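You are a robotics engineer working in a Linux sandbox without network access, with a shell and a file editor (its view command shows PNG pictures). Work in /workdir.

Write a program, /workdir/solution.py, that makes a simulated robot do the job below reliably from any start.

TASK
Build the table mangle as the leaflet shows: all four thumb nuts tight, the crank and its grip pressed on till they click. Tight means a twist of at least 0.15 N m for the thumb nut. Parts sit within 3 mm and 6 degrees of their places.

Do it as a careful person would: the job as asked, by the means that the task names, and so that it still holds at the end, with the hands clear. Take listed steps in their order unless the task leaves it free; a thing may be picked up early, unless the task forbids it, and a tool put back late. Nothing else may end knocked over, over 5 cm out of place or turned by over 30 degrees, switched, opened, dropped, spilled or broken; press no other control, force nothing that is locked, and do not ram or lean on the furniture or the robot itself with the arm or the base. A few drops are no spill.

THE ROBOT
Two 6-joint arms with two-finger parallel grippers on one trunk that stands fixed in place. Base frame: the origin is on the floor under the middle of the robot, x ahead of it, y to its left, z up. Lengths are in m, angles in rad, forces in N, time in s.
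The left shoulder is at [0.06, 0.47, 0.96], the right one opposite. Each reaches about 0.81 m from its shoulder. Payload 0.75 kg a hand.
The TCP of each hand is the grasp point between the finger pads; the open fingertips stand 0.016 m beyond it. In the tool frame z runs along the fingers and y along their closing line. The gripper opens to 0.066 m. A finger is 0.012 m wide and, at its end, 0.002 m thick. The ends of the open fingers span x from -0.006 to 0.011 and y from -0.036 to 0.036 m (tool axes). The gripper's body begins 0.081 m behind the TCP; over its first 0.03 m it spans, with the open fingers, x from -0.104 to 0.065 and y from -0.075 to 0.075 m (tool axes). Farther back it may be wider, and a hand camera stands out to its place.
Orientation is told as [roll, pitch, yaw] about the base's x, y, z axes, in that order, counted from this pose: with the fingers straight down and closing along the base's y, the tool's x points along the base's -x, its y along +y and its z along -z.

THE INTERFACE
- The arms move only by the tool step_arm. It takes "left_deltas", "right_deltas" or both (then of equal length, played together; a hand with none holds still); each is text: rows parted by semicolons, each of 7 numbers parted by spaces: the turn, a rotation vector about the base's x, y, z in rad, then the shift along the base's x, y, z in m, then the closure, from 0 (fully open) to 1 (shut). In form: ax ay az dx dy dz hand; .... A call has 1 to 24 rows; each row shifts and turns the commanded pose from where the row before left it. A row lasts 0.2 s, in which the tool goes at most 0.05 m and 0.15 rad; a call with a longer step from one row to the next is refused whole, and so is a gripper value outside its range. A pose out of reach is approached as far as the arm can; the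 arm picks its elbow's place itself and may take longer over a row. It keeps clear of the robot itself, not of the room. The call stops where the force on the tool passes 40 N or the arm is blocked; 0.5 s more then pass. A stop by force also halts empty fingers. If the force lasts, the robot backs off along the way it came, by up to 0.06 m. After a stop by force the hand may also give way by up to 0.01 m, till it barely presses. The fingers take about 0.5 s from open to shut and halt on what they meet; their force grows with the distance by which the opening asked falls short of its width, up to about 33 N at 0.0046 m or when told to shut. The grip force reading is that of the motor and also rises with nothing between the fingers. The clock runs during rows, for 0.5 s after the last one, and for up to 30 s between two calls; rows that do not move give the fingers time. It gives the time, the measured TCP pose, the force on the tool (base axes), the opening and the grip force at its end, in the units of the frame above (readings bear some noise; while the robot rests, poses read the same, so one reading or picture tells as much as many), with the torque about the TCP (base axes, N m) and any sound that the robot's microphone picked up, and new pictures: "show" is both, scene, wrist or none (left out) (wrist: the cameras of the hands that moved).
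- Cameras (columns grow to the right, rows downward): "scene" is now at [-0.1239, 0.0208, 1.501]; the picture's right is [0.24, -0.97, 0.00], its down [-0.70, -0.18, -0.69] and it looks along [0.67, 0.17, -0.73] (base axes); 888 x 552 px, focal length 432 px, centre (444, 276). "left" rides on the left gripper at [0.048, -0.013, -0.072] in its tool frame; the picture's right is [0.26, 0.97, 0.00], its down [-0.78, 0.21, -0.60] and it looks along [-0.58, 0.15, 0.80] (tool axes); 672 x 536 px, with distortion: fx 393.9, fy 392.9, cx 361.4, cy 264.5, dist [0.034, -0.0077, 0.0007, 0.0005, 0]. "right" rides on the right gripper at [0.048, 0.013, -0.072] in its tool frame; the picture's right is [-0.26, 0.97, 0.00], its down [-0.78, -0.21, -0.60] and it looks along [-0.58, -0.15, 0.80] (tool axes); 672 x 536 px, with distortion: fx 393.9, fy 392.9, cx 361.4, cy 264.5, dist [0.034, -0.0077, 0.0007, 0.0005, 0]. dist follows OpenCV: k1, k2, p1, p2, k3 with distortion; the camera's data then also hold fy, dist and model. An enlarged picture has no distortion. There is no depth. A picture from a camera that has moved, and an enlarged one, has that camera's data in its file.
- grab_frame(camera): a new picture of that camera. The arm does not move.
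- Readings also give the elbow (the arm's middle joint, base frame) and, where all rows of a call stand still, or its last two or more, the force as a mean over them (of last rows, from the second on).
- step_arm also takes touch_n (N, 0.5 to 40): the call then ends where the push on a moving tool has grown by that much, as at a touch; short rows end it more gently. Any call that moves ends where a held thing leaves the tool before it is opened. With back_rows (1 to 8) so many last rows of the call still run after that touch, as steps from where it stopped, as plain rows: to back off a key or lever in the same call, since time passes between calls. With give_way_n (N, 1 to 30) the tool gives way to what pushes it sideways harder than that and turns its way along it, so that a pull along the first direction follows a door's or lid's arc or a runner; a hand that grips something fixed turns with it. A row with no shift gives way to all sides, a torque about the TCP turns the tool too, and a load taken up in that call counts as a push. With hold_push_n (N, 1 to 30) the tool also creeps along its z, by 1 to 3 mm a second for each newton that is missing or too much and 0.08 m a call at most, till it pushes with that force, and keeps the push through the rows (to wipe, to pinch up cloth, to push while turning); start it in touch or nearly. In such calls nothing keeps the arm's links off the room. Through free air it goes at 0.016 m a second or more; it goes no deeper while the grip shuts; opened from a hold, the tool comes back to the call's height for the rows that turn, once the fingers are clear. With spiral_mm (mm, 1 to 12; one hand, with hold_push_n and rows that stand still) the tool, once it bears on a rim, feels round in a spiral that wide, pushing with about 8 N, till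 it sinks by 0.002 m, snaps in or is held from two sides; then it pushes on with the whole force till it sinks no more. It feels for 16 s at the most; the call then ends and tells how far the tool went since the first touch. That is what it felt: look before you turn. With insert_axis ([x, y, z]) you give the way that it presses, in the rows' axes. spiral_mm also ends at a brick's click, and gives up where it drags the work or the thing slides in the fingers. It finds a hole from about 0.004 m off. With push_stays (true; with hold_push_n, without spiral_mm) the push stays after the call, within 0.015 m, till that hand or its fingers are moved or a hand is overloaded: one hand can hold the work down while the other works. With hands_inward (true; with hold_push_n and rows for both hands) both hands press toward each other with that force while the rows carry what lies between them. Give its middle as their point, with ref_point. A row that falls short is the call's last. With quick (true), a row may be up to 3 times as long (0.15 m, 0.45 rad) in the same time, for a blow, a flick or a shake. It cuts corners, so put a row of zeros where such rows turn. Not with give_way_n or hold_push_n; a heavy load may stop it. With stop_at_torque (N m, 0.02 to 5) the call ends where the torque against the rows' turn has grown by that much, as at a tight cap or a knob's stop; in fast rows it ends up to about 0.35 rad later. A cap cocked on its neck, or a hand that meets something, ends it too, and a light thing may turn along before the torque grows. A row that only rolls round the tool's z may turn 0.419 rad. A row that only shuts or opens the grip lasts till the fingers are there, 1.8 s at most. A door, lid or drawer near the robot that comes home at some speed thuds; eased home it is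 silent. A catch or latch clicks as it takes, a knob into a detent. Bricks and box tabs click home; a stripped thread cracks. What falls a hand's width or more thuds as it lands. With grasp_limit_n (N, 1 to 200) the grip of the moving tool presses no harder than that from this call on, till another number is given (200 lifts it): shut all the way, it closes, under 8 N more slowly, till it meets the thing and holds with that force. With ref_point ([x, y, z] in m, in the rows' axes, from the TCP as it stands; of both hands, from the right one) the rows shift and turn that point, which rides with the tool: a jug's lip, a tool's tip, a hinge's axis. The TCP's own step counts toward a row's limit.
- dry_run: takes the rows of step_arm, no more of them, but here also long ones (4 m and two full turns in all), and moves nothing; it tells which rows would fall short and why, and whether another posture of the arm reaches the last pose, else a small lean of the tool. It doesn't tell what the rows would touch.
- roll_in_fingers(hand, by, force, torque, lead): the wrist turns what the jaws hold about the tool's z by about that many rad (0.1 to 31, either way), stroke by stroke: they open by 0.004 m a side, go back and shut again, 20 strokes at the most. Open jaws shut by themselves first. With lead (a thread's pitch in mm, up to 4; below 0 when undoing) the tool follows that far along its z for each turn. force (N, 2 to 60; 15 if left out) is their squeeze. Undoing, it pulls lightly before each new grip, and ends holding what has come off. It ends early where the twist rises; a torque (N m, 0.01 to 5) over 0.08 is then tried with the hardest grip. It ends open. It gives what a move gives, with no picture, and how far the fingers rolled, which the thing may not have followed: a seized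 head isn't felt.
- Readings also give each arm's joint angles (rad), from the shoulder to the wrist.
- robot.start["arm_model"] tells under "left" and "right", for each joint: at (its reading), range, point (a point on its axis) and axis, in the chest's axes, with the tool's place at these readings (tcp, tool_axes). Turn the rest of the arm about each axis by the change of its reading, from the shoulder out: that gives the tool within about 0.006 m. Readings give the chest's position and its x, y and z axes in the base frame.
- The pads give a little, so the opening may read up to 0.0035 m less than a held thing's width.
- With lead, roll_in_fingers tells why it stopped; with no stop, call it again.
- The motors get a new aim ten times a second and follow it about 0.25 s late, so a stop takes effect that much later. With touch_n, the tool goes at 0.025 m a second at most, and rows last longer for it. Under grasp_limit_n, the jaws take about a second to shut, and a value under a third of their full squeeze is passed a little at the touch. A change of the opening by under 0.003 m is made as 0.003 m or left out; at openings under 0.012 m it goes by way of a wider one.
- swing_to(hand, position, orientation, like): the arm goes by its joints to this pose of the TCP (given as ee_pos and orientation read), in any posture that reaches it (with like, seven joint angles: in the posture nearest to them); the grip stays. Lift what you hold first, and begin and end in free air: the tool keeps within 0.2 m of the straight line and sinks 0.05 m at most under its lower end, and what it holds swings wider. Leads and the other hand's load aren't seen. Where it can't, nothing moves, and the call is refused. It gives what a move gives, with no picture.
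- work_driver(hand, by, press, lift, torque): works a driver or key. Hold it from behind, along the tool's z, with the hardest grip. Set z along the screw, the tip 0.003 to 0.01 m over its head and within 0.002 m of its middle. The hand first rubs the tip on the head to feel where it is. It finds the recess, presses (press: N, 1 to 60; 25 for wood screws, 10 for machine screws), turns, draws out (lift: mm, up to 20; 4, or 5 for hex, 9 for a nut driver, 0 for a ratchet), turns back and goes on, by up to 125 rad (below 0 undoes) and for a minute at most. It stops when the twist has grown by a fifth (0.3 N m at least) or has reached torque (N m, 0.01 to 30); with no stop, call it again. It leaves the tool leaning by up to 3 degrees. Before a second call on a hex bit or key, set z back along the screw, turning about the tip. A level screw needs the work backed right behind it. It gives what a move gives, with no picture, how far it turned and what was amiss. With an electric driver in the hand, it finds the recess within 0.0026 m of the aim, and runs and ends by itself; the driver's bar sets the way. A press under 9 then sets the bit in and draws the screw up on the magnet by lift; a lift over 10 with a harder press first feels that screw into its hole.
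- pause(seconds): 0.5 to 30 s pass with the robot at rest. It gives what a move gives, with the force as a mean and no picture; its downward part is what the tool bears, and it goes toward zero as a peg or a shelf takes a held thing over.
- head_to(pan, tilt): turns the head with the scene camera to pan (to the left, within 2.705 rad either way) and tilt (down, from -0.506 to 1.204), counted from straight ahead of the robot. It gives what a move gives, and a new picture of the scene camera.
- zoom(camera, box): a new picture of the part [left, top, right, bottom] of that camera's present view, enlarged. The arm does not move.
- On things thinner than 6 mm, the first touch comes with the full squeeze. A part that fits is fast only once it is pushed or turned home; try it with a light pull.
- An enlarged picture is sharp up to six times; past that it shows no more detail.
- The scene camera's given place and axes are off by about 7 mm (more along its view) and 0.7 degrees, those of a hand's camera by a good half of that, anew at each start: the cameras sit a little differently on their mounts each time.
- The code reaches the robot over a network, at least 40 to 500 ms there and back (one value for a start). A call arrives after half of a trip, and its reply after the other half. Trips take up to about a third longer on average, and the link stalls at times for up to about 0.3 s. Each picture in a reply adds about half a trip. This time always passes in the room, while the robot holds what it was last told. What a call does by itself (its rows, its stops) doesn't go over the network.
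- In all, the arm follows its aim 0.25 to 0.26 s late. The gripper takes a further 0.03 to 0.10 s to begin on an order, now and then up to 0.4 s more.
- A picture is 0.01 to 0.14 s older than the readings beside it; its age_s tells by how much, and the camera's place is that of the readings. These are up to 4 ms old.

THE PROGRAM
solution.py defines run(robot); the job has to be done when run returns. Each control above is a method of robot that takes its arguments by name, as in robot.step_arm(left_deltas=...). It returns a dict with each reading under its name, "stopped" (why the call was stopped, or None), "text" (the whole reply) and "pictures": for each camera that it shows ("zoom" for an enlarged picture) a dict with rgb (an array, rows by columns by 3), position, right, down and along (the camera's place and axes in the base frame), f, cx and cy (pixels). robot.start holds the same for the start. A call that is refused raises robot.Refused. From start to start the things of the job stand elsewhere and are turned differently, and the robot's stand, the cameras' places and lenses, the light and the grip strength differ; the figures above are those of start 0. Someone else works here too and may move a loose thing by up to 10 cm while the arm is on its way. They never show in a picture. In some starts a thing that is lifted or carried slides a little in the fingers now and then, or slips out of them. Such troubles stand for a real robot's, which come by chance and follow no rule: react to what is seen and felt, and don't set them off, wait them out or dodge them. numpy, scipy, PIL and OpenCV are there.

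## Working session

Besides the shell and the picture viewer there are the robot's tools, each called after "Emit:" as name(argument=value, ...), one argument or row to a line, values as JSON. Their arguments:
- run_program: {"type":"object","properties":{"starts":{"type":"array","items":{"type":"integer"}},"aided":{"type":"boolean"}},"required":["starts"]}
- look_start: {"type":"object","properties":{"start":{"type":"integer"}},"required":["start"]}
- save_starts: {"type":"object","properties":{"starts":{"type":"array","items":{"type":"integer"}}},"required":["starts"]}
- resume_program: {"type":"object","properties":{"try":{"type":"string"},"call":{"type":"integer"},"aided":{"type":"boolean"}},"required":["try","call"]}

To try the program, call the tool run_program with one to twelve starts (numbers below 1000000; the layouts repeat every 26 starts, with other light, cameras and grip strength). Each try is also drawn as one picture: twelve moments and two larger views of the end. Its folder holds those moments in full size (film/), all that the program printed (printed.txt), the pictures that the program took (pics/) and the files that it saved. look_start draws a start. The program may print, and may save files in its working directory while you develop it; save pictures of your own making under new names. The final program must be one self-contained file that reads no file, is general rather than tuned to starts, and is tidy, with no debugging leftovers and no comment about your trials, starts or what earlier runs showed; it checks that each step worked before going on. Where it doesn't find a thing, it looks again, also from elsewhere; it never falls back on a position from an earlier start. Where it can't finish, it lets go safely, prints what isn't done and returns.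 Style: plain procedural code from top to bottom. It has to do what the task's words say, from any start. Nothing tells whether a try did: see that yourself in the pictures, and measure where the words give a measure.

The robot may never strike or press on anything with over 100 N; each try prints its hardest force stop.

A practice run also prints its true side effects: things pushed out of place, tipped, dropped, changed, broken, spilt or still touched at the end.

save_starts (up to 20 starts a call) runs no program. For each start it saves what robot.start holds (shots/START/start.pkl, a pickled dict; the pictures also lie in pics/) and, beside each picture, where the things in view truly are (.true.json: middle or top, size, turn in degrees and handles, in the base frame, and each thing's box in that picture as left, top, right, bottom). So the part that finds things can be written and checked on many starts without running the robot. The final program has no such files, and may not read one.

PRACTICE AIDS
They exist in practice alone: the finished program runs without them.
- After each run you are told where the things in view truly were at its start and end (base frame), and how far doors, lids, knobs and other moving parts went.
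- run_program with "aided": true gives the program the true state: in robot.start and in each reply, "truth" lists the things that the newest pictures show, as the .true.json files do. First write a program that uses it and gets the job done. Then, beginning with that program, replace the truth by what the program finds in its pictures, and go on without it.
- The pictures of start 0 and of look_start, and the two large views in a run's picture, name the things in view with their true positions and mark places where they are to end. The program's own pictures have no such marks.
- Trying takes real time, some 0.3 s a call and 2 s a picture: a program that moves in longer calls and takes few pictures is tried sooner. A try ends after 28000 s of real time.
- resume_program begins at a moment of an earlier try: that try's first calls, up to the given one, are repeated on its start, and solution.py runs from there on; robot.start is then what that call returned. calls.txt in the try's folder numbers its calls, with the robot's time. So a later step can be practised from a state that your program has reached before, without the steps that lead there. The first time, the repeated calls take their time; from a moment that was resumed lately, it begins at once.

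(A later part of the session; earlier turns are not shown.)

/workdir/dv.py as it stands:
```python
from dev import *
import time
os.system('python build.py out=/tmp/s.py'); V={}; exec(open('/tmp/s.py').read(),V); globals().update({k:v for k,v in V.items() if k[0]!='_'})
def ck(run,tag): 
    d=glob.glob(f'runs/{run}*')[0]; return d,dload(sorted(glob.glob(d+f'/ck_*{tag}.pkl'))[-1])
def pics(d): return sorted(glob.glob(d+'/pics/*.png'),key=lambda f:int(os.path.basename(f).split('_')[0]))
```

```bash
cd /workdir; grep -l "find_parts" w*.py; cat w21.py; sed -n '/^def search/,$p' src/30_vision.py; grep -ah " found " runs/0{2[4-9],3}*/log.txt | awk '{for(i=1;i<=NF;i++) if($i ~ /^r0\./){r=substr($i,2)+0; if(r<0.42) print}}' | cut -c11-120 | sed 's/  */ /g' | sort | uniq | cut -c1-100 | head -70
```

```text
w23.py
w6.py
from dv import *
from w4 import DXY
import copy
S=pickle.load(open('scenes.pkl','rb'))
d,c0=ck('029_start105','s00'); 
S[1]=[(t['name'],t['pose'],t['leaning']) for t in c0['cell']['things'][3:]]
S[24]=S[12]
def make(s):
    d,c=ck('029_start105','s00'); cell=c['cell']; B=np.array([.4576+DXY[s][0],.15+DXY[s][1],.75]); cell['origin']=B; cell['chest']=np.array([0,0,.96])
    for h in cell['hands'].values():
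        h['shoulder']=np.array([.06,-.47*h['sign'],.96])-B+(h['shoulder']+c0['cell']['origin']-[.06,-.47*h['sign'],.96])*[0,0,1]; h['error']=np.zeros(18); h['q']=PARKED[h['side']].copy(); h['read']=links(h,h['q'])[2]; h['width']=OPENING
    th=[thing_at(n,np.eye(4)) for n in('board','holders','base')]; cell['mounted']={('base',0):th[2]}
    cell['things']=th+[thing_at(n,P,leaning=l,cov=RESTING) for n,P,l in S[s]]
    return cell
if __name__=='__main__':
  last=int(os.environ.get('LAST',18)); only=os.environ.get('ONLY')
  for s in [int(a) for a in sys.argv[1:]] or sorted(S):
    cell=make(s); out=[]; t0=time.time()
    for i,step in enumerate(STEPS[:last]):
        parts=loose_parts(cell,step[0]); part=None; txt=''; t=time.time()
        if not parts: out.append('%d:MISSING'%i); part=thing_at(step[0],np.eye(4)); cell['things'].append(part)
        elif only and str(i) not in only.split(','): part=parts[0]
        else:
          for rep in range(4):
            routes=[(r,p) for p in ([part] if part else parts) for r in [V['plan'].__closure__[2].cell_contents(cell,p,goals_of(cell,step)) if 0 else plan(cell,p,goals_of(cell,step))] if r]
            if not routes: txt+='NONE'; part=part or parts[0]; break
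            r,part=min(routes,key=lambda o:o[0]['cost']+o[1]['leaning'])
            if rep==0: txt+='%.0f'%r['cost']
            txt+=r['hand']['side'][0]
            if 'turn' in r['stop']: break
            part['pose']=r['stop']['pose']; part['leaning']=False
          out.append('%d:%s%s'%(i,txt,'(%.0fs)'%(time.time()-t) if time.time()-t>6 else ''))
        part.update(pose=seat_of(cell,step)[0],mounted=True); cell['mounted'][step[:2]]=part
    print(s,' '.join(out),'%.0fs'%(time.time()-t0),flush=True)
def search(view, things, others=(), rig=None, count=3):
    """Like match, from several starts. What may be far off is the rig or, with none, the one thing."""
    points = visible_edges(view, things, others, 8.0)[0]
    if len(points) < 4:
        return match([view], things, others, rig, (4,))
    cov, pivot, row, sign = (rig["cov"], rig["pivot"], 0, -1) if rig else (things[0]["cov"], middle_of(things[0]), 1, 1)
    slopes = np.stack([sign * edge_slopes(view, points, np.tile(axis, (len(points), 1)), pivot) for axis in np.eye(2)], axis=1)
    common = slopes.mean(0)
    gain = cov @ common.T @ np.linalg.inv(common @ cov @ common.T + np.eye(2))
    reach = min(3 * np.sqrt(np.linalg.eigvalsh(common @ cov @ common.T)[-1]), 160)
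    rest = np.linalg.cholesky(cov - gain @ common @ cov + 1e-12 * np.eye(6))
    _, sizes, modes = np.linalg.svd(slopes.reshape(-1, 6) @ rest / np.sqrt(len(points)), full_matrices=False)
    starts = []
    for share in (0, -1, 1, -2, 2)[:1 if sizes[0] < 3 else 3 if sizes[0] < 6 else 5] if reach > 6 else ():
        steps = np.zeros((len(things) + 1, 6))
        steps[row] = share * rest @ modes[0]
        bent = match([view], things, others, rig, (), steps)
        for value, shift in best_shifts(bent["views"][0], bent["things"], [ridden(t, bent["lift"]) for t in others], reach, count):
            start = steps.copy()
            start[row] += gain @ shift
            starts.append((value, start))
    starts.sort(key=lambda start: -start[0])
    starts = [start for value, start in starts[:count] if value > 0.75 * starts[0][0]] or [None]
    reaches = (int(np.clip(2.5 * sizes[0], 8, 30)), 8, 4)[int(sizes[0] < 4):]
    return max((match([view], things, others, rig, reaches, start) for start in starts), key=merit)


def wood_of(view, things):
    """Where the picture shows the board's wood, where it ought to, and where that can be told: on the table and on the green things."""
    board, table = (silhouette(view, [thing for thing in things if thing["name"] == name]) for name in ("board", "table"))
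    green = [thing for thing in things if thing["name"] in ("base", "frame", "top bar") and not thing.get("rides")]
    rest = [thing for thing in without(things, *green) if thing["name"] not in ("board", "table")]
    zone = table * view["valid"] > cv2.dilate(silhouette(view, rest), np.ones((5, 5), np.uint8))
    due, tones = board > silhouette(view, green), smoothed(view, 0.7)
    if min((zone & due).sum(), (zone & ~due).sum()) < 500:
        return due, due, zone & False
    red = tones[..., 0] - tones[..., 1]
    return red > 0.6 * np.median(red[zone & due]) + 0.4 * np.median(red[zone & ~due]), due, zone


def sampled(image, pixels):
    column, row = np.moveaxis(np.clip(np.round(pixels), 0, np.array(image.shape[1::-1]) - 1).astype(int), -1, 0)
    return image[row, column]


def scatter(view, things, others, rig=None, count=4):
    """Matches from the best of many random steps within the "cov" of the rig or, with none, of the one thing. The wood's border guides a rig too."""
    cov, pivot, row, sign = (rig["cov"], rig["pivot"], 0, -1) if rig else (things[0]["cov"], middle_of(things[0]), 1, 1)
    rng, root = np.random.default_rng(0), np.linalg.cholesky(cov + 1e-12 * np.eye(6))
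    points, normals = visible_edges(view, things, others, 9.0)[:2]
    points, normals = points[::1 + len(points) // 300], normals[::1 + len(points) // 300]
    (nx, ny), (shown, due, zone) = normals.T, wood_of(view, things + others)
    to_wood = 8.0 * zone.any() * sum(side * sampled(due, project(view, points)[0] + 2 * side * normals) for side in BOTH)
    weights = np.column_stack([nx * nx - ny * ny, 2 * nx * ny, ny * to_wood, nx * to_wood]).ravel()
    steps = rng.standard_normal((1, 2400, 6)) * rng.choice([0.4, 0.8, 1.3], (1, 2400, 1)) @ root.T
    for scale, keep in ((4, 24), (2, 1)):
        fields = np.dstack([*fields_of(view, scale), *np.gradient(cv2.GaussianBlur(shown.astype(np.float32), (0, 0), 0.8 * scale)[::scale, ::scale])])
        swung = np.cross(steps[..., None, 3:], points - pivot)
        pixels = project(view, points + sign * (steps[..., None, :3] + swung) + np.cross(steps[..., None, 3:], swung) / 2)[0]
        values = sampled(fields, pixels / scale).reshape(*steps.shape[:2], -1) @ weights
        order = np.argsort(-values, axis=1)[:, :keep]
        best, values = np.take_along_axis(steps, order[..., None], 1).reshape(-1, 6), np.take_along_axis(values, order, 1).ravel()
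        steps = best[:, None] + 0.12 * rng.standard_normal((len(best), 60, 6)) @ root.T
    starts, lever = [np.zeros(6)], np.repeat([1, 0.1 if rig else things[0]["shape"]["radius"]], 3)
    for step in best[np.argsort(-values)]:
        if len(starts) <= count and all(norm((step - start) * lever) > 2 * MM for start in starts):
            starts.append(step)
    return [match([view], things, others, rig, (7, 4) if rig else (10, 6, 4), np.outer(np.eye(len(things) + 1)[row], start)) for start in starts]


def silhouette(view, things):
    """The pixels that the things cover. Edges that pass behind the camera are cut off before it."""
    mask, near = np.zeros(view["valid"].shape, np.uint8), 0.01
    for thing in things:
        for body in thing["shape"]["solids"] if in_view(view, thing) else ():
            corners, ends = carry(thing["pose"], body["corners"]), carry(thing["pose"], body["edges"][:, :2])
            depth = project(view, ends)[1] - near
            cut = depth[:, 0] * depth[:, 1] < 0
            (a, b), (p, q) = ends[cut].transpose(1, 0, 2), depth[cut].T
            points = np.vstack([corners[project(view, corners)[1] > near], a + (b - a) * (p / (p - q))[:, None]])
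            if len(points):
                cv2.fillConvexPoly(mask, cv2.convexHull(np.round(project(view, points)[0] * 8).astype(np.int32)), 1, shift=3)
    return mask
 found crank [ 108.5 -344.4 1. ] [-121.2 -32.9 -100.3] r0.39 lean
 found crank [ 108.8 -344.3 1.2] [-121.5 -33.2 -100.4] r0.40 lean
 found crank [ 109.3 -327.5 0.6] [-64.1 -67.5 -69.3] r0.41 
 found crank [ 230.3 -332.2 18.7] [-51.1 -22.6 74.7] r0.37 lean
 found crank [ 50.7 183.6 22.1] [-13.6 -49.7 106.1] r0.31 lean
 found crank [ 80.8 204.6 12. ] [122.1 -86.6 -39.4] r0.34 lean
 found crank [ 86.5 -323.7 1. ] [-50.1 74.7 54. ] r0.26 
 found crank [ 88.8 187.6 0.7] [-162.3 -29.4 -12.3] r0.36 lean
 found crank [-190.9 -308.5 11. ] [ 66.4 -65.9 71.6] r0.41 
 found crank [-212.5 21.7 44.4] [-23.3 -65.9 -89.2] r0.27 lean
 found crank [-232.3 -194.3 6. ] [-63.7 -41.1 55.1] r0.40 lean
 found crank [-288.5 220.8 35.6] [-47.7 -25.6 168.9] r0.25 lean
 found crank [237.2 217.1 33.9] [ 72.6 2.3 -163. ] r0.27 lean
 found crank [273.8 287.9 -4. ] [-94.3 100.6 -55. ] r0.28 lean
 found crank [338.2 68. 7.7] [18.5 92.7 12.1] r0.31 lean
 found crank [375.3 338.3 1. ] [-11.3 85.1 12.2] r0.26 
 found lower bearing [ 67.5 323.5 2.3] [-31.5 11.9 -90.7] r0.35 lean
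 found lower bearing [ 73.2 315.3 22.8] [ 33.6 144.2 -38.7] r0.31 lean
 found lower bearing [ 74.7 305.3 6. ] [ 14.5 89.1 -14.4] r0.29 
 found lower bearing [ 74.9 265.2 4.5] [ 5.2 47.5 23.7] r0.41 lean
 found lower bearing [ 75.4 266. -0.3] [ -16.3 41.1 -120.3] r0.38 lean
 found lower bearing [ 81.5 296.6 -3.6] [-31. 6.9 -43.3] r0.31 lean
 found lower bearing [ 82.9 277.1 -4.4] [ 33.5 -4.1 162.8] r0.41 lean
 found lower bearing [ 84.8 306.3 18.4] [150.5 -54.3 -28.3] r0.30 lean
 found thumb nut [ 24.9 340.8 17.1] [-119.8 -1.7 -1.5] r0.27 lean
 found thumb nut [ 70.5 392.7 0.8] [-126.2 2.4 126.2] r0.28 
 found thumb nut [-131.2 395.4 6.6] [ -6.5 -121.9 3.1] r0.40 lean
 found thumb nut [-254.2 90.6 -2.6] [-0.3 59.6 -1.2] r0.36 lean
 found thumb nut [-256.8 123.9 -2.7] [ 0.2 59. -1.2] r0.34 lean
 found thumb nut [-259.4 -3.7 -2.6] [ 1.2 59.7 1. ] r0.32 lean
 found thumb nut [209.8 375.6 3.1] [-100.2 -3.7 -1.7] r0.38 lean
 found thumb nut [279.6 343. 6.6] [ 15.1 -141.1 -6.7] r0.28 lean
 found thumb nut [309.2 26.8 -6.8] [22.8 0.6 -0.5] r0.40 lean
 found upper bearing [-274.2 -371.6 9.9] [-26.6 113.1 110.3] r0.32 lean
```

```bash
cd /workdir && wc -l src/*.py && ls runs | tail -8 && cat src/50_arm.py
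```

```text
   212 src/10_math.py
    94 src/20_models.py
    81 src/25_parts.py
   298 src/30_vision.py
   207 src/40_find.py
   289 src/50_arm.py
   153 src/55_look.py
   272 src/60_plan.py
   166 src/70_survey.py
   161 src/80_handle.py
   117 src/83_nuts.py
   162 src/84_crank.py
   302 src/85_mount.py
    24 src/99_run.py
   117 src/devtail.py
    93 src/exp.py
    35 src/explib.py
    33 src/kin0.py
  2816 total
033_start222
034_start222
035_start263
035_start266
035_start274
035_start283
036_start1
037_start1


# ---------------------------------------------------------------- the arms
# All poses are in the bench's frame: the base frame, shifted to the middle of the mangle's base.

UPPER_ARM, ARM_BEND, FOREARM, HAND = 0.30585, 0.19595, 0.3, 0.2
JOINT_RANGE = np.array([[-3.0, 3.0], [-1.78, 1.2], [0.25, 3.05], [-2.9, 2.9], [0.12, 2.15], [-2.9, 2.9]])
JOINT_FRICTION = np.array([1.8, 21.5, 5.5, 2, 3.5, 2]) * 1e-3
JOINT_STIFFNESS = np.array([160, 200, 200, 65, 125, 15.0])
JOINT_NOISE = np.array([1.0, 2.2, 2.2, 1.2, 1.5, 1.2]) * 1e-3
FINGERS_DOWN = np.diag([-1.0, 1.0, -1.0])
OPENING = 0.066
TIP = np.array([3.4, 0, 16]) * MM

# The readings are off by a part that is fixed in the bench's frame, a part that is fixed in the
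# tool's frame, and a part that wanders as the arm moves. Pictures keep an estimate of all three.
WANDER = spread(3, 0.7)
FIRST_ERROR = block_diag(spread(11, 2), spread(2.5, 2.7), WANDER)


def new_hand(side, start):
    chest = np.array(start["chest position"])
    hand = {"side": side, "sign": -1 if side == "left" else 1, "shoulder": chest + start["arm_model"][side]["point"][1],
            "error": np.zeros(18), "cov": FIRST_ERROR.copy(), "friction": JOINT_FRICTION.copy(), "way": np.zeros(6),
            "closure": 1 - min(start[side + "_grip_width"] / OPENING, 1), "held": None, "width": start[side + "_grip_width"], "mount score": 0.45}
    hand["q"] = np.array(start[side + "_joint angles"])[[0, 1, 3, 4, 5, 6]]
    hand["aim"], hand["read"] = hand["q"].copy(), told_pose(start, side)
    hand["mount"] = inverse(hand["read"]) @ view_of(start["pictures"][side])["told"]
    return hand


def told_pose(reply, side):
    roll, pitch, yaw = reply[side + "_orientation"]
    return pose(reply[side + "_ee_pos"], turn(yaw * Z) @ turn(pitch * Y) @ turn(roll * X) @ FINGERS_DOWN)


def links(hand, q):
    """The poses of the upper arm, the forearm and the tool, and how each joint moves the tool."""
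    s = hand["sign"]
    waist = turn(s * q[0] * Z)
    upper, bent = waist @ turn((q[1] + ARM_BEND) * Y), waist @ turn((q[1] + q[2]) * Y)
    elbow = hand["shoulder"] + upper[:, 2] * UPPER_ARM
    wrist, rolled = elbow + bent[:, 2] * FOREARM, bent @ turn(s * q[3] * Z)
    R = rolled @ turn(q[4] * Y) @ turn(s * q[5] * Z)
    tcp = wrist + R[:, 2] * HAND
    axes = np.array([s * Z, waist[:, 1], waist[:, 1], s * bent[:, 2], rolled[:, 1], s * R[:, 2]])
    levers = tcp - np.array([hand["shoulder"], hand["shoulder"], elbow, wrist, wrist, wrist])
    return pose(hand["shoulder"], upper), pose(wrist, rolled), pose(tcp, R), np.vstack([np.cross(axes, levers).T, axes.T])


def truly(hand, read):
    """Where the tool truly is when it reads so."""
    fixed, own, wander = hand["error"].reshape(3, 6)
    R = read[:3, :3]
    return pose(read[:3, 3] + fixed[:3] + wander[:3] + R @ own[:3], turn(fixed[3:] + wander[3:]) @ R @ turn(own[3:]))


def tool(hand):
    return truly(hand, hand["read"])


def joints_for(hand, T):
    """The joint angles that truly put the tool at the poses T, and how much of the reach is left."""
    fixed, own, wander = hand["error"].reshape(3, 6)
    R = turn(-fixed[3:] - wander[3:]) @ T[..., :3, :3] @ turn(-own[3:])
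    return joints_reading(hand, T[..., :3, 3] - fixed[:3] - wander[:3] - R @ own[:3], R)


def joints_reading(hand, point, R):
    """The joint angles at which the tool reads so, and how much of the reach is left."""
    wrist = point - HAND * R[..., 2] - hand["shoulder"]
    distance, heading = np.linalg.norm(wrist, axis=-1), np.arctan2(wrist[..., 1], wrist[..., 0])
    bend = np.arccos(np.clip((distance ** 2 - UPPER_ARM ** 2 - FOREARM ** 2) / (2 * UPPER_ARM * FOREARM), -1, 1))
    lean = np.arccos(wrist[..., 2] / distance) - np.arctan2(FOREARM * np.sin(bend), UPPER_ARM + FOREARM * np.cos(bend))
    ch, sh, cp, sp = np.cos(heading), np.sin(heading), np.cos(lean + bend), np.sin(lean + bend)
    M = np.stack([np.stack(row, axis=-1) for row in ((cp * ch, cp * sh, -sp), (-sh, ch, 0 * ch), (sp * ch, sp * sh, cp))], axis=-2) @ R
    s = hand["sign"]
    q = np.stack([s * heading, lean - ARM_BEND, bend + ARM_BEND, s * np.arctan2(M[..., 1, 2], M[..., 0, 2]),
                  np.arccos(np.clip(M[..., 2, 2], -1, 1)), s * np.arctan2(M[..., 2, 1], -M[..., 2, 0])], axis=-1)
    return q, UPPER_ARM + FOREARM - distance


def reachable(hand, T):
    """The joint angles for one pose, or None."""
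    q, left = joints_for(hand, T)
    return q if left > MM and np.all((q > JOINT_RANGE[:, 0]) & (q < JOINT_RANGE[:, 1])) else None


def error_map(hand):
    R = hand["read"][:3, :3]
    return np.hstack([np.eye(6), block_diag(R, R), np.eye(6)])


def rig_of(hand):
    return {"pivot": tool(hand)[:3, 3], "cov": error_map(hand) @ hand["cov"] @ error_map(hand).T}


def learn_error(hand, step, cov):
    """Takes in that a picture found the tool this step from where it was thought to be."""
    before, H = rig_of(hand)["cov"], error_map(hand)
    gain = hand["cov"] @ H.T @ np.linalg.inv(before)
    wanted = nudge(step, tool(hand)[:3, 3]) @ tool(hand)
    for _ in range(2):
        hand["error"] += gain @ step_of(wanted @ inverse(tool(hand)), tool(hand)[:3, 3])
    hand["cov"] -= gain @ (before - cov) @ gain.T
    hand["cov"][12:, 12:] += spread(0.25, 0.08)
    carry_along(hand)


def carry_along(hand):
    thing = hand["held"]
    if thing:
        T = tool(hand) @ hand["grasp"]
        R = block_diag(*[T[:3, :3] @ thing["pose"][:3, :3].T] * 2)
        thing.update(pose=T, cov=R @ thing["cov"] @ R.T)


def take_readings(cell, reply):
    """Notes the sounds and the arms' readings. The joint angles are rounded; the tool's position refines them."""
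    cell["sounds"] += str(reply.get("heard", ""))
    for side, hand in cell["hands"].items():
        if side + "_ee_pos" in reply:
            q = np.array(reply[side + "_joint angles"])[[0, 1, 3, 4, 5, 6]]
            _, _, read, J = links(hand, q)
            finer = np.array(reply[side + "_ee_pos"]) - cell["origin"] - read[:3, 3]
            q = q + J[:3].T @ np.linalg.solve(J[:3] @ J[:3].T + 0.12 * np.eye(3), finer)
            read = links(hand, q)[2]
            kept = np.exp(-norm((q - hand["q"]) * [1, 1, 1, 0.5, 0.5, 0.3]) / 1.2)
            fade = np.r_[np.ones(12), np.full(6, kept)]
            hand["error"] *= fade
            hand["cov"] = hand["cov"] * np.outer(fade, fade)
            hand["cov"][12:, 12:] += (1 - kept ** 2) * WANDER
            hand.update(q=q, read=read, width=reply[side + "_grip_width"], wrench=np.r_[reply[side + "_contact_force"], reply[side + "_wrist_torque"]])
            carry_along(hand)
    return reply


def bodies(hand, q=None, width=None, T=None):
    """The arm's parts as things, the fingers first."""
    q, width = hand["q"] if q is None else q, hand["width"] if width is None else width
    upper, forearm, read, _ = links(hand, q)
    T = truly(hand, read) if T is None else T
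    fix = T @ inverse(read)
    return [thing_at("left finger", T @ pose(Y * width / 2), rides=True), thing_at("right finger", T @ pose(-Y * width / 2), rides=True),
            thing_at("palm", T, rides=True), thing_at("wrist", T, rides=True),
            thing_at("forearm", fix @ forearm, rides=True), thing_at("upper arm", upper)]


def sag_of(hand, q):
    """How far the joints come to rest beyond their command, by the arm's own weight."""
    return np.array([0, 0.053 * norm((links(hand, q)[1][:3, 3] - hand["shoulder"])[:2]), 0.005, 0, 0, 0])


def steps_between(hand, a, b, pace):
    """The turns and shifts of the command that take the arm from one posture to another, each short enough for a row."""
    for count in range(1 + int(np.abs(b - a).sum() / 0.4 / pace), 400):
        poses = [links(hand, q - sag_of(hand, q))[2] for q in np.linspace(a, b, count + 1)]
        steps = [np.r_[turn_vector(B[:3, :3] @ A[:3, :3].T), B[:3, 3] - A[:3, 3]] for A, B in zip(poses, poses[1:])]
        if all(norm(step[:3]) < 0.14 * pace and norm(step[3:]) < 0.044 * pace for step in steps):
            break
    return steps


def send(cell, hand, aims, closures=None, **options):
    """Plays one row for each aim (joint angles), or several rows where the step is too long for one."""
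    rows = []
    for aim, closure in zip(aims, closures or [hand["closure"]] * len(aims)):
        rows += [" ".join("%.7f" % v for v in (*step, closure)) for step in steps_between(hand, hand["aim"], aim, 3.1 if options.get("quick") else 1.0)]
        hand["aim"], hand["closure"] = aim.copy(), closure
    return play(cell, hand, rows, **options)


def play(cell, hand, rows, **options):
    """Plays rows in as few calls as it takes. A stop sets the command on the tool, so it is then raised by the sag again."""
    calls = -(-len(rows) // 24)
    for k in range(calls):
        part = rows[k * len(rows) // calls:(k + 1) * len(rows) // calls]
        reply = take_readings(cell, cell["robot"].step_arm(**{hand["side"] + "_deltas": "; ".join(part)}, **options))
        if reply["stopped"]:
            hand["aim"] = hand["q"] + sag_of(hand, hand["q"])
            break
    return reply


def friction_of(hand, q):
    """How far each joint trails its aim. The shoulder's friction grows with the load on it."""
    upper, forearm, _, _ = links(hand, q)
    load = 1.15 if hand["held"] and hand["held"]["shape"]["radius"] > 0.07 else 1.0
    return hand["friction"] * np.r_[1, load * (0.25 + 1.5 * norm((forearm - upper)[:2, 3])), 1, 1, 1, 1]


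def follow(cell, hand, path, contact=False, again=2):
    """Takes the joints along a path, one row for each of its points, leading each by its friction.

    In free air, a move that ends far off its mark is made up for.
    """
    start, aims, way = hand["q"], [], np.zeros(6)
    for before, q in zip([start] + list(path), path):
        way = np.where(np.abs(q - before) > 2e-5, np.sign(q - before), way)
        aims.append(q + way * friction_of(hand, q))
    reply = send(cell, hand, aims + [aims[-1]] * 2 + [path[-1]])
    if reply["stopped"]:
        relax(cell, hand)
    elif not contact:
        short = (path[-1] - hand["q"]) * way
        stuck = (np.abs(hand["q"] - start) < 1e-3) & (short > 1e-3)
        if np.abs(path[-1] - start).max() < 0.25:
            reversed_ = way * hand["way"] < 0
            hand["friction"] = np.clip(hand["friction"] + 0.08 * reversed_ * np.clip(short, -0.012, 0.012), 0.6 * JOINT_FRICTION, 1.8 * JOINT_FRICTION)
        hand["aim"] = np.where(way != 0, hand["q"] - way * stuck * 0.15 * hand["friction"], hand["aim"])
        hand["way"] = np.where(way != 0, way, hand["way"])
        if again and norm(links(hand, path[-1])[2][:3, 3] - hand["read"][:3, 3]) > 14 * MM:
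            return follow(cell, hand, np.linspace(hand["q"], path[-1], 4)[1:], again=again - 1)
    return reply


def relax(cell, hand):
    """Takes back what the aim lies beyond the tool."""
    return send(cell, hand, [hand["q"].copy()])


def trace(cell, hand, poses, **options):
    """Moves the tool through the poses, as far as it reaches."""
    offset, path = hand["q"] - joints_for(hand, tool(hand))[0], []
    for T in poses:
        q = reachable(hand, T)
        if q is None:
            break
        path.append(q + offset)
    return follow(cell, hand, path, **options) if path else None


def glide(cell, hand, goal, pace=8 * MM, pivot=None, **options):
    """Moves the tool to a goal so that the pivot, by default the tool's own point, goes along a straight line."""
    T = tool(hand)
    pivot = T[:3, 3] if pivot is None else pivot
    step = step_of(goal @ inverse(T), pivot)
    count = 1 + int(max(norm(step[:3]), norm(step[3:]) * 0.1) / pace)
    return trace(cell, hand, [nudge(step * k / count, pivot) @ T for k in range(1, count + 1)], **options)


def misfit(hand, goal, point, lever, loose):
    """The weights and the weighted step from the tool to a goal. Along loose a miss matters less."""
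    T = tool(hand)
    arm = carry(T, point) - T[:3, 3]
    weights = block_diag(np.eye(3) - 0.7 * np.outer(loose, loose), np.diag(np.ones(3) * lever))
    weights[:3, 3:] = weights[:3, :3] @ np.cross(np.eye(3), arm).T
    return weights, weights @ step_of(goal @ inverse(T), T[:3, 3])


def correct(cell, hand, goal, point=TIP, lever=0.03, loose=Z):
    """One small move toward a goal, by just those joints whose moving gains more than it scatters."""
    weights, miss = misfit(hand, goal, point, lever, loose)
    J, best = weights @ links(hand, hand["q"])[3], (miss @ miss, None)
    for chosen in range(1, 64):
        moving = np.array([chosen >> k & 1 for k in range(6)], bool)
        change = np.zeros(6)
        change[moving] = np.linalg.solve(J[:, moving].T @ J[:, moving] + 2e-4 * np.eye(moving.sum()), J[:, moving].T @ miss)
        cost = np.sum((miss - J @ change) ** 2) + np.sum((J * JOINT_NOISE)[:, moving] ** 2) * 0.6 + 2e-4 * change @ change
        if cost < best[0]:
            best = (cost, change)
    if best[1] is not None:
        hand["aim"] = np.where(best[1] != 0, hand["aim"], hand["q"])
        follow(cell, hand, [hand["q"] + best[1]])
    return best[1] is not None


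def settle(cell, hand, goal, tolerance, point=TIP, lever=0.03, loose=Z):
    """Corrects till the readings put the tool within the tolerance of a goal."""
    for _ in range(5):
        if norm(misfit(hand, goal, point, lever, loose)[1]) < tolerance or not correct(cell, hand, goal, point, lever, loose):
            break
    return norm(misfit(hand, goal, point, lever, loose)[1])


def push(cell, hand, force, point):
    """Aims so far beyond where the tool is that the soft joints put a force on a point. False if the call was stopped."""
    torque = links(hand, hand["q"])[3].T @ np.r_[force, np.cross(point - tool(hand)[:3, 3], force)]
    aim = hand["q"] + torque / JOINT_STIFFNESS + 0.7 * np.clip(torque / JOINT_STIFFNESS / 0.01, -1, 1) * friction_of(hand, hand["q"])
    return not send(cell, hand, [(hand["aim"] + aim) / 2, aim, aim, aim])["stopped"]


def closure_for(width):
    return float(np.clip(1 - width / OPENING, 0, 1))


def set_fingers(cell, hand, width):
    hand["closure"] = closure_for(width)
    return play(cell, hand, ["0 0 0 0 0 0 %.4f" % hand["closure"]])
```

```bash
cd /workdir && cat src/85_mount.py src/99_run.py
```

```text
# ---------------------------------------------------------------- the leaflet's steps

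# The part, the side (and the stud) it goes to, and the parts that guide it.
STEPS = (
    [("drip pan", 0, [("base", 0)])]
    + [("frame", side, [("base", 0)]) for side in BOTH]
    + [("lower bearing", side, [("frame", side)]) for side in BOTH]
    + [(name, 0, [("frame", -1), ("frame", 1)]) for name in ("drive roller", "top roller")]
    + [("upper bearing", side, [("frame", side)]) for side in BOTH]
    + [("buffer", side, [("frame", side), ("upper bearing", side)]) for side in BOTH]
    + [("top bar", 0, [("frame", -1), ("frame", 1)])]
    + [("thumb nut", (side, stud), [("frame", side), ("top bar", 0)]) for stud in (1, -1) for side in BOTH]
    + [("crank", 0, [("drive roller", 0)]), ("grip", 0, [("crank", 0)])])

# In mm: how high a part sits on the frames, how far over its seat it enters its guides, where it is
# lined up anew on the way in, and how far over its seat it may be let go, the hand having no room lower down.
HEIGHTS = {"lower bearing": 36, "drive roller": 59.9, "top roller": 99.9, "upper bearing": 101.1, "buffer": 123.9, "top bar": 143}
DEPTHS = {"drip pan": 20, "frame": 20, "lower bearing": 107, "drive roller": 91, "top roller": 51, "upper bearing": 42, "buffer": 19,
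          "top bar": 15, "thumb nut": 7.2, "crank": 18, "grip": 24.3}
HALTS = {"drip pan": [8], "drive roller": [24], "buffer": [11.5]}
SHORTS = {"lower bearing": (36, 44, 54, 0), "upper bearing": (0, 9, 13, 18), "thumb nut": (5.5,), "drip pan": (3,), "top roller": (3,)}
# These have play in their seats, so they are lined up once more just before they are let go.
CENTRED = ("drip pan", "top roller")
PINCH_FORCES = (4, 8, 12)


def seat_of(cell, step):
    """Where a step's part belongs, going by the parts that guide it, and the way out of that seat."""
    name, place, guides = step
    poses = [cell["mounted"][guide]["pose"] for guide in guides]
    if name in ("drip pan", "frame"):
        return poses[0] @ spot(0, 95 * place, 16.2), Z
    if name == "thumb nut":
        return poses[0] @ spot(24 * place[1], 0, 150.8), poses[0][:3, 2]
    if name == "crank":
        return crank_seat(cell), -poses[0][:3, 1]
    if name == "grip":
        return pose(carry(poses[0], PIN * MM), turn_between(Y, poses[0][:3, 1])), -poses[0][:3, 1]
    if place:
        return poses[0] @ spot(0, 0, HEIGHTS[name]), poses[0][:3, 2]
    right, left = (carry(T, 145 * MM * Z) for T in poses)
    return pose((right + left) / 2 * [1, 1, 0] + (16.2 + HEIGHTS[name]) * MM * Z, turn_between(Y, unit((left - right) * [1, 1, 0]))), Z


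def goals_of(cell, step):
    """The poses in which a step's part may be let go. The crank may go on at a swing, but only held by its hub."""
    name, depth = step[0], DEPTHS[step[0]]
    seat, way = seat_of(cell, step)
    turns = KINDS[name]["same"] + ([turn(np.pi * Z) @ R for R in KINDS[name]["same"]] if name == "top roller" else [])
    turns = [(R, 0) for R in turns] + [(turn(side * swing * DEG * Y), 1 + swing / 120) for side in BOTH for swing in range(15, 140, 15) if name == "crank"]
    return [{"pose": pose(way * short * MM) @ seat @ pose(R=R), "way": way, "travel": (depth - short + 25) * MM, "cost": cost + 0.04 * short,
             "short": short * MM, "turn": pose(R=R), "width": 20 * MM * (name == "crank")} for R, cost in turns for short in SHORTS.get(name, [0])]


def height_over(cell, step, part):
    seat, way = seat_of(cell, step)
    return (part["pose"][:3, 3] - seat[:3, 3]) @ way


def aim_for(cell, hand, step, goal, height):
    """The tool's pose that puts the held part so high over its seat."""
    seat, way = seat_of(cell, step)
    return pose(way * height + goal.get("dither", 0)) @ seat @ goal["turn"] @ inverse(hand["grasp"])


def guides_of(cell, step):
    return [cell["mounted"][guide] for guide in step[2]]


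def loosen(guides, factor=1.0):
    """Takes it that mounted parts may have moved within their play."""
    for guide in guides:
        guide["cov"] = play_of(guide) * factor ** 2


def line_up(cell, hand, step, goal, height, tolerance, attempts):
    """Brings the held part in line with its seat, so high over it. False if the part is lost."""
    lever = np.clip(hand["held"]["shape"]["radius"], 0.03, 0.1)
    for attempt in range(attempts):
        target, mouth, way = aim_for(cell, hand, step, goal, height), hand["grasp"][:3, 3], seat_of(cell, step)[1]
        if norm(misfit(hand, target, mouth, lever, way)[1]) < tolerance + attempt * 0.12 * MM + 0.004 * lever:
            break
        settle(cell, hand, target, 0.8 * tolerance + 0.003 * lever, mouth, lever, way)
        if not still_held(cell, hand, guides_of(cell, step)):
            return False
    return True


def offer(cell, hand, step, goal):
    """Brings the held part to just outside its seat's mouth. False if the part is lost."""
    for gap, tolerance in ((12, 4), (3, 0.6)):
        height = (DEPTHS[step[0]] + gap) * MM
        glide(cell, hand, aim_for(cell, hand, step, goal, height), 6 * MM)
        if not still_held(cell, hand, guides_of(cell, step)) or not line_up(cell, hand, step, goal, height, tolerance * MM, 6):
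            return False
    return True


def off_line(cell, step, part):
    """How far the part's mouth lies to the side of the way into its seat."""
    seat, way = seat_of(cell, step)
    return norm(np.cross(part["pose"][:3, 3] - seat[:3, 3], way))


def rub(cell, hand, step, goal, height, radius):
    """Circles the held part round its aim while it bears lightly on a rim, so that it finds the mouth."""
    way, T = seat_of(cell, step)[1], aim_for(cell, hand, step, goal, height)
    shifts = [turn(way * 4 * np.pi * share) @ unit(np.cross(way, X)) * radius * min(1, 3 * share, 8 - 8 * share) for share in np.linspace(0, 1, 21)]
    trace(cell, hand, [pose(shift) @ T for shift in shifts], contact=True)


def slide_to(cell, hand, step, goal, height):
    """Slides the held part in to a height. Where it catches, it is circled, or eased off and tried a little to one side."""
    part, way = hand["held"], seat_of(cell, step)[1]
    pace = 2.5 * MM if height > (DEPTHS[step[0]] - 8) * MM or step[0] in PUSH_FITS else 5 * MM
    for attempt in range(4):
        now = height_over(cell, step, part)
        if attempt % 2:
            rub(cell, hand, step, goal, now - 2.5 * MM, (1 + 0.5 * attempt) * MM)
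        elif attempt:
            goal["tries"] = goal.get("tries", 0) + 1
            goal["dither"] = turn(way * 2.4 * goal["tries"]) @ unit(np.cross(way, X)) * min(0.4 * goal["tries"], 1.2) * MM
            glide(cell, hand, pose(way * 3 * MM) @ tool(hand), 2.5 * MM, contact=True)
            if not still_held(cell, hand, guides_of(cell, step)) or not line_up(cell, hand, step, goal, now + 2.5 * MM, 0.6 * MM, 3):
                return False
        glide(cell, hand, aim_for(cell, hand, step, goal, max(height, now - 10 * MM) - attempt * MM if attempt else height), pace, contact=True)
        if attempt and height_over(cell, step, part) < now - 6 * MM and now - 10 * MM > height:
            glide(cell, hand, aim_for(cell, hand, step, goal, height), pace, contact=True)
        relax(cell, hand)
        if step[0] == "grip":
            loosen(guides_of(cell, step), 1.5)
        if not still_held(cell, hand, guides_of(cell, step)):
            return False
        in_line = off_line(cell, step, part) < (1.3 if step[0] == "thumb nut" else 4.5) * MM
        if height_over(cell, step, part) < height + 4 * MM and in_line or "snap" in cell["sounds"]:
            return True
    return False


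def slide_in(cell, hand, step, goal):
    """Slides the held part from its seat's mouth to where it is to be let go. False if it catches."""
    name, halts = step[0], [halt * MM for halt in HALTS.get(step[0], [])]
    entry, end = (DEPTHS[name] - 10, MM) if name in PUSH_FITS else (DEPTHS[name] - 7, goal["short"] - 1.5 * MM * (name not in CENTRED))
    for height in [h for h in [entry * MM] + halts if h > end] + [end]:
        if not slide_to(cell, hand, step, goal, height):
            return bool(hand["held"]) and name in PUSH_FITS + ("buffer",) and height_over(cell, step, hand["held"]) < (6 if name == "buffer" else 9) * MM
        if height in halts and not line_up(cell, hand, step, goal, height, 0.9 * MM, 2):
            return False
    if name in PUSH_FITS:
        press(cell, hand, seat_of(cell, step)[1], hand["grasp"][:3, 3], PINCH_FORCES)
    return name not in CENTRED or line_up(cell, hand, step, goal, end, 0.45 * MM, 6)


def insert(cell, hand, step, goal):
    """Takes the held part to its seat and into it. False if it is lost or doesn't go in."""
    part, guides, depth = hand["held"], guides_of(cell, step), DEPTHS[step[0]]
    cell["sounds"] = ""
    loosen(guides)
    q = reachable(hand, aim_for(cell, hand, step, goal, (depth + 25) * MM))
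    if q is None or not travel(cell, hand, q) or not still_held(cell, hand, guides):
        return False
    for _ in range(2):
        if not offer(cell, hand, step, goal):
            return False
        if slide_in(cell, hand, step, goal):
            return True
        if hand["held"]:
            glide(cell, hand, pose(seat_of(cell, step)[1] * ((depth + 12) * MM - height_over(cell, step, part))) @ tool(hand), 5 * MM)
        loosen(guides, 2.0 if step[0] == "grip" else 1.0)
        if not hand["held"] or not still_held(cell, hand, guides):
            return False
    return False


def misplacement(cell, step, part):
    """The shift and the angle between a part and its seat. A buffer may stand a little high till the bar presses it down."""
    seat, name = seat_of(cell, step)[0], step[0]
    seat = seat @ pose(R=turn(swing_of(part) * Y)) if name == "crank" else seat
    turns = [np.eye(3)] + [turn(np.pi * Z)] * (name == "top roller")
    shift = middle_of(part) - carry(seat, part["shape"]["middle"])
    shift[2] -= np.clip(shift[2], 0, 4 * MM) * (name == "buffer")
    return shift, min(turn_apart(name, part["pose"][:3, :3], seat[:3, :3] @ R) for R in turns)


def seated(cell, step, part):
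    """Whether a part that was let go sits well enough to go on. Pan and top roller have play, and are to lie in its middle."""
    (shift, angle), name = misplacement(cell, step, part), step[0]
    part["checks"] = part.get("checks", 0) + 1
    if name == "thumb nut":
        return norm(shift[:2]) < 2.5 * MM and shift[2] < 9 * MM and angle < 10 * DEG
    if name in CENTRED and part["checks"] < 5 and (norm(shift[:2]) > 2.3 * MM if name == "drip pan" else abs(shift[1]) > 1.4 * MM):
        return False
    return name in PUSH_FITS or (norm(shift) < 2.5 * MM and angle < 5 * DEG if part["checks"] < 3 else norm(shift) < 4.5 * MM and angle < 8 * DEG)


def find_in_seat(cell, hand, step, part):
    """Finds where on its way into the seat a part that was let go has stopped. False if the pictures don't show it there."""
    if part["name"] == "crank":
        find_swing(cell, part)
        return part["score"] > 0.25
    view, way = look(cell, hand, [part]), seat_of(cell, step)[1]
    if view and part["score"] < 0.5:
        others = without(cell["things"], part) + bodies(hand, T=tool(hand))[:2]
        fits = [search(view, [dict(part, pose=pose(way * height * MM) @ part["pose"])], others) for height in np.arange(4, DEPTHS[step[0]] + 4, 4)]
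        best = max(fits, key=lambda fit: fit["score"])
        if best["score"] > max(0.45, part["score"] + 0.15):
            part.update(pose=best["things"][0]["pose"], score=best["score"])
    least = 0.42 if part["name"] == "thumb nut" else 0.25
    if part["name"] in LONG_PARTS or view is None or part["score"] < max(0.35, least):
        inspect(cell, [part])
    return part["score"] > least


def fit_part(cell, hand, step, goal):
    """Puts the held part into its seat, lets go and checks how it sits."""
    part, name = hand["held"], step[0]
    if not insert(cell, hand, step, goal):
        return False
    let_go(cell, hand, opening_for(hand, tool(hand), hand["pinch"], obstacles_for(cell, hand))[0])
    seat, way = seat_of(cell, step)
    if name in CENTRED:
        part.update(pose=pose(misplacement(cell, step, part)[0] * [1, 1, 0]) @ seat, cov=spread((1.2, 1.5, 1), 0.8))
    elif name == "crank":
        part.update(swung(dict(part, pose=seat), swing_of(part)))
    else:
        part.update(pose=pose(way * 6 * MM * (name == "thumb nut")) @ seat, cov=spread(0.8, 0.8) + np.pad(np.outer(way, way), (0, 3)) * (2 * MM) ** 2)
    part["mounted"] = name in PUSH_FITS
    withdraw(cell, hand)
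    found = find_in_seat(cell, hand, step, part)
    if name in PUSH_FITS:
        part["clicked"] = press_home(cell, part, 3 if found else 1)
    if name == "crank":
        find_swing(cell, part)
    part["mounted"] = (found or part.get("clicked", False)) and seated(cell, step, part)
    if part["mounted"] and name == "thumb nut" and not screw_on(cell, part) and not screw_on(cell, part):
        found = find_in_seat(cell, hand, step, part)
        part["mounted"] = found and height_over(cell, step, part) < 4.8 * MM
    if not found and not part["mounted"]:
        forget(cell, part)
    if part["mounted"]:
        part["cov"] = play_of(part)
        cell["mounted"][step[:2]] = part
    part["astray"] = not part["mounted"]
    return part["mounted"]


def is_doubtful(part):
    """Whether a loose part needs a closer look: it leans, showed poorly, or has eluded the fingers again and again."""
    misses = len(part.get("failed", []))
    if misses >= part.get("patience", 2):
        part.update(patience=misses + 2, studied=False, rating=0.0)
    return not part.get("studied") and not part.get("astray") and (part["leaning"] or part["rating"] < (0.4 if part["shape"]["radius"] < 0.05 else 0.3))


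def do_step(cell, step):
    """Fetches a step's part and mounts it, trying again where something goes amiss."""
    name, setbacks = step[0], 0
    if name == "grip":
        hang_crank(cell, 10 * DEG)
    for _ in range(30):
        holder = next((hand for hand in cell["hands"].values() if hand["held"]), None)
        if not loose_parts(cell, name):
            search_bench(cell, name)
        parts = [holder["held"]] if holder else [part for part in loose_parts(cell, name) if part.get("astray")] or loose_parts(cell, name)
        routes = [(route, part) for part in parts for route in [plan(cell, part, goals_of(cell, step))] if route]
        route, part = min(routes, key=lambda option: option[0]["cost"] + option[1]["leaning"], default=(None, None))
        doubtful = [] if holder else [part for part in ([part] if route else parts) if is_doubtful(part)]
        if doubtful:
            study(cell, doubtful[0])
        elif route and not holder:
            pick(cell, part, route)
        elif route and "turn" not in route["stop"]:
            put_down(cell, holder, route["stop"]["pose"])
        elif route and fit_part(cell, holder, step, route["stop"]):
            return True
        else:
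            setbacks += 1
            if setbacks > 5:
                break
            if holder and holder["held"] and (not route or setbacks == 3):
                set_aside(cell, holder)
            elif not route and parts:
                study(cell, parts[setbacks % len(parts)])
    return False


def finish(cell):
    """Hangs the crank, goes back to nuts that didn't get tight and looks the mangle over. Gives what is amiss."""
    crank, parts = cell["mounted"]["crank", 0], [cell["mounted"][step[:2]] for step in STEPS[:-1]]
    forget(cell, cell["mounted"]["grip", 0])
    crank["shape"] = SHAPES["crank with grip"]
    find_swing(cell, crank)
    amiss = ["the crank doesn't hang down"] * (not hang_crank(cell, 3 * DEG))
    amiss += ["the %s didn't click" % name for name in PUSH_FITS if not cell["mounted"][name, 0]["clicked"]]
    amiss += ["a thumb nut isn't tight" for nut in parts if not nut.get("tight", True) and not screw_on(cell, nut)]
    inspect(cell, parts)
    for step, part in zip(STEPS, parts):
        shift, angle = misplacement(cell, step, part)
        amiss += ["the %s seems to sit off its place" % step[0]] * bool(norm(shift) > 3 * MM or angle > 6 * DEG)
    return amiss


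def build(cell):
    """Goes through the leaflet's steps. Gives what is amiss at the end."""
    for index, step in enumerate(STEPS):
        if not do_step(cell, step):
            return ["the %s isn't mounted" % later[0] for later in STEPS[index:]]
    return finish(cell)


def run(robot):
    cell = set_up(robot)
    if cell is None:
        print("Not done: the bench wasn't found, so nothing is mounted.")
        return
    try:
        amiss = build(cell)
    except robot.Refused as refusal:
        amiss = ["the robot refused a move (%s)" % refusal] + ["the %s isn't mounted" % step[0] for step in STEPS if step[:2] not in cell["mounted"]]
    for hand in cell["hands"].values():
        if hand["held"]:
            set_aside(cell, hand)
        park(cell, hand)
    print("Not done: %s." % "; ".join(amiss) if amiss else "The mangle is built.")
```

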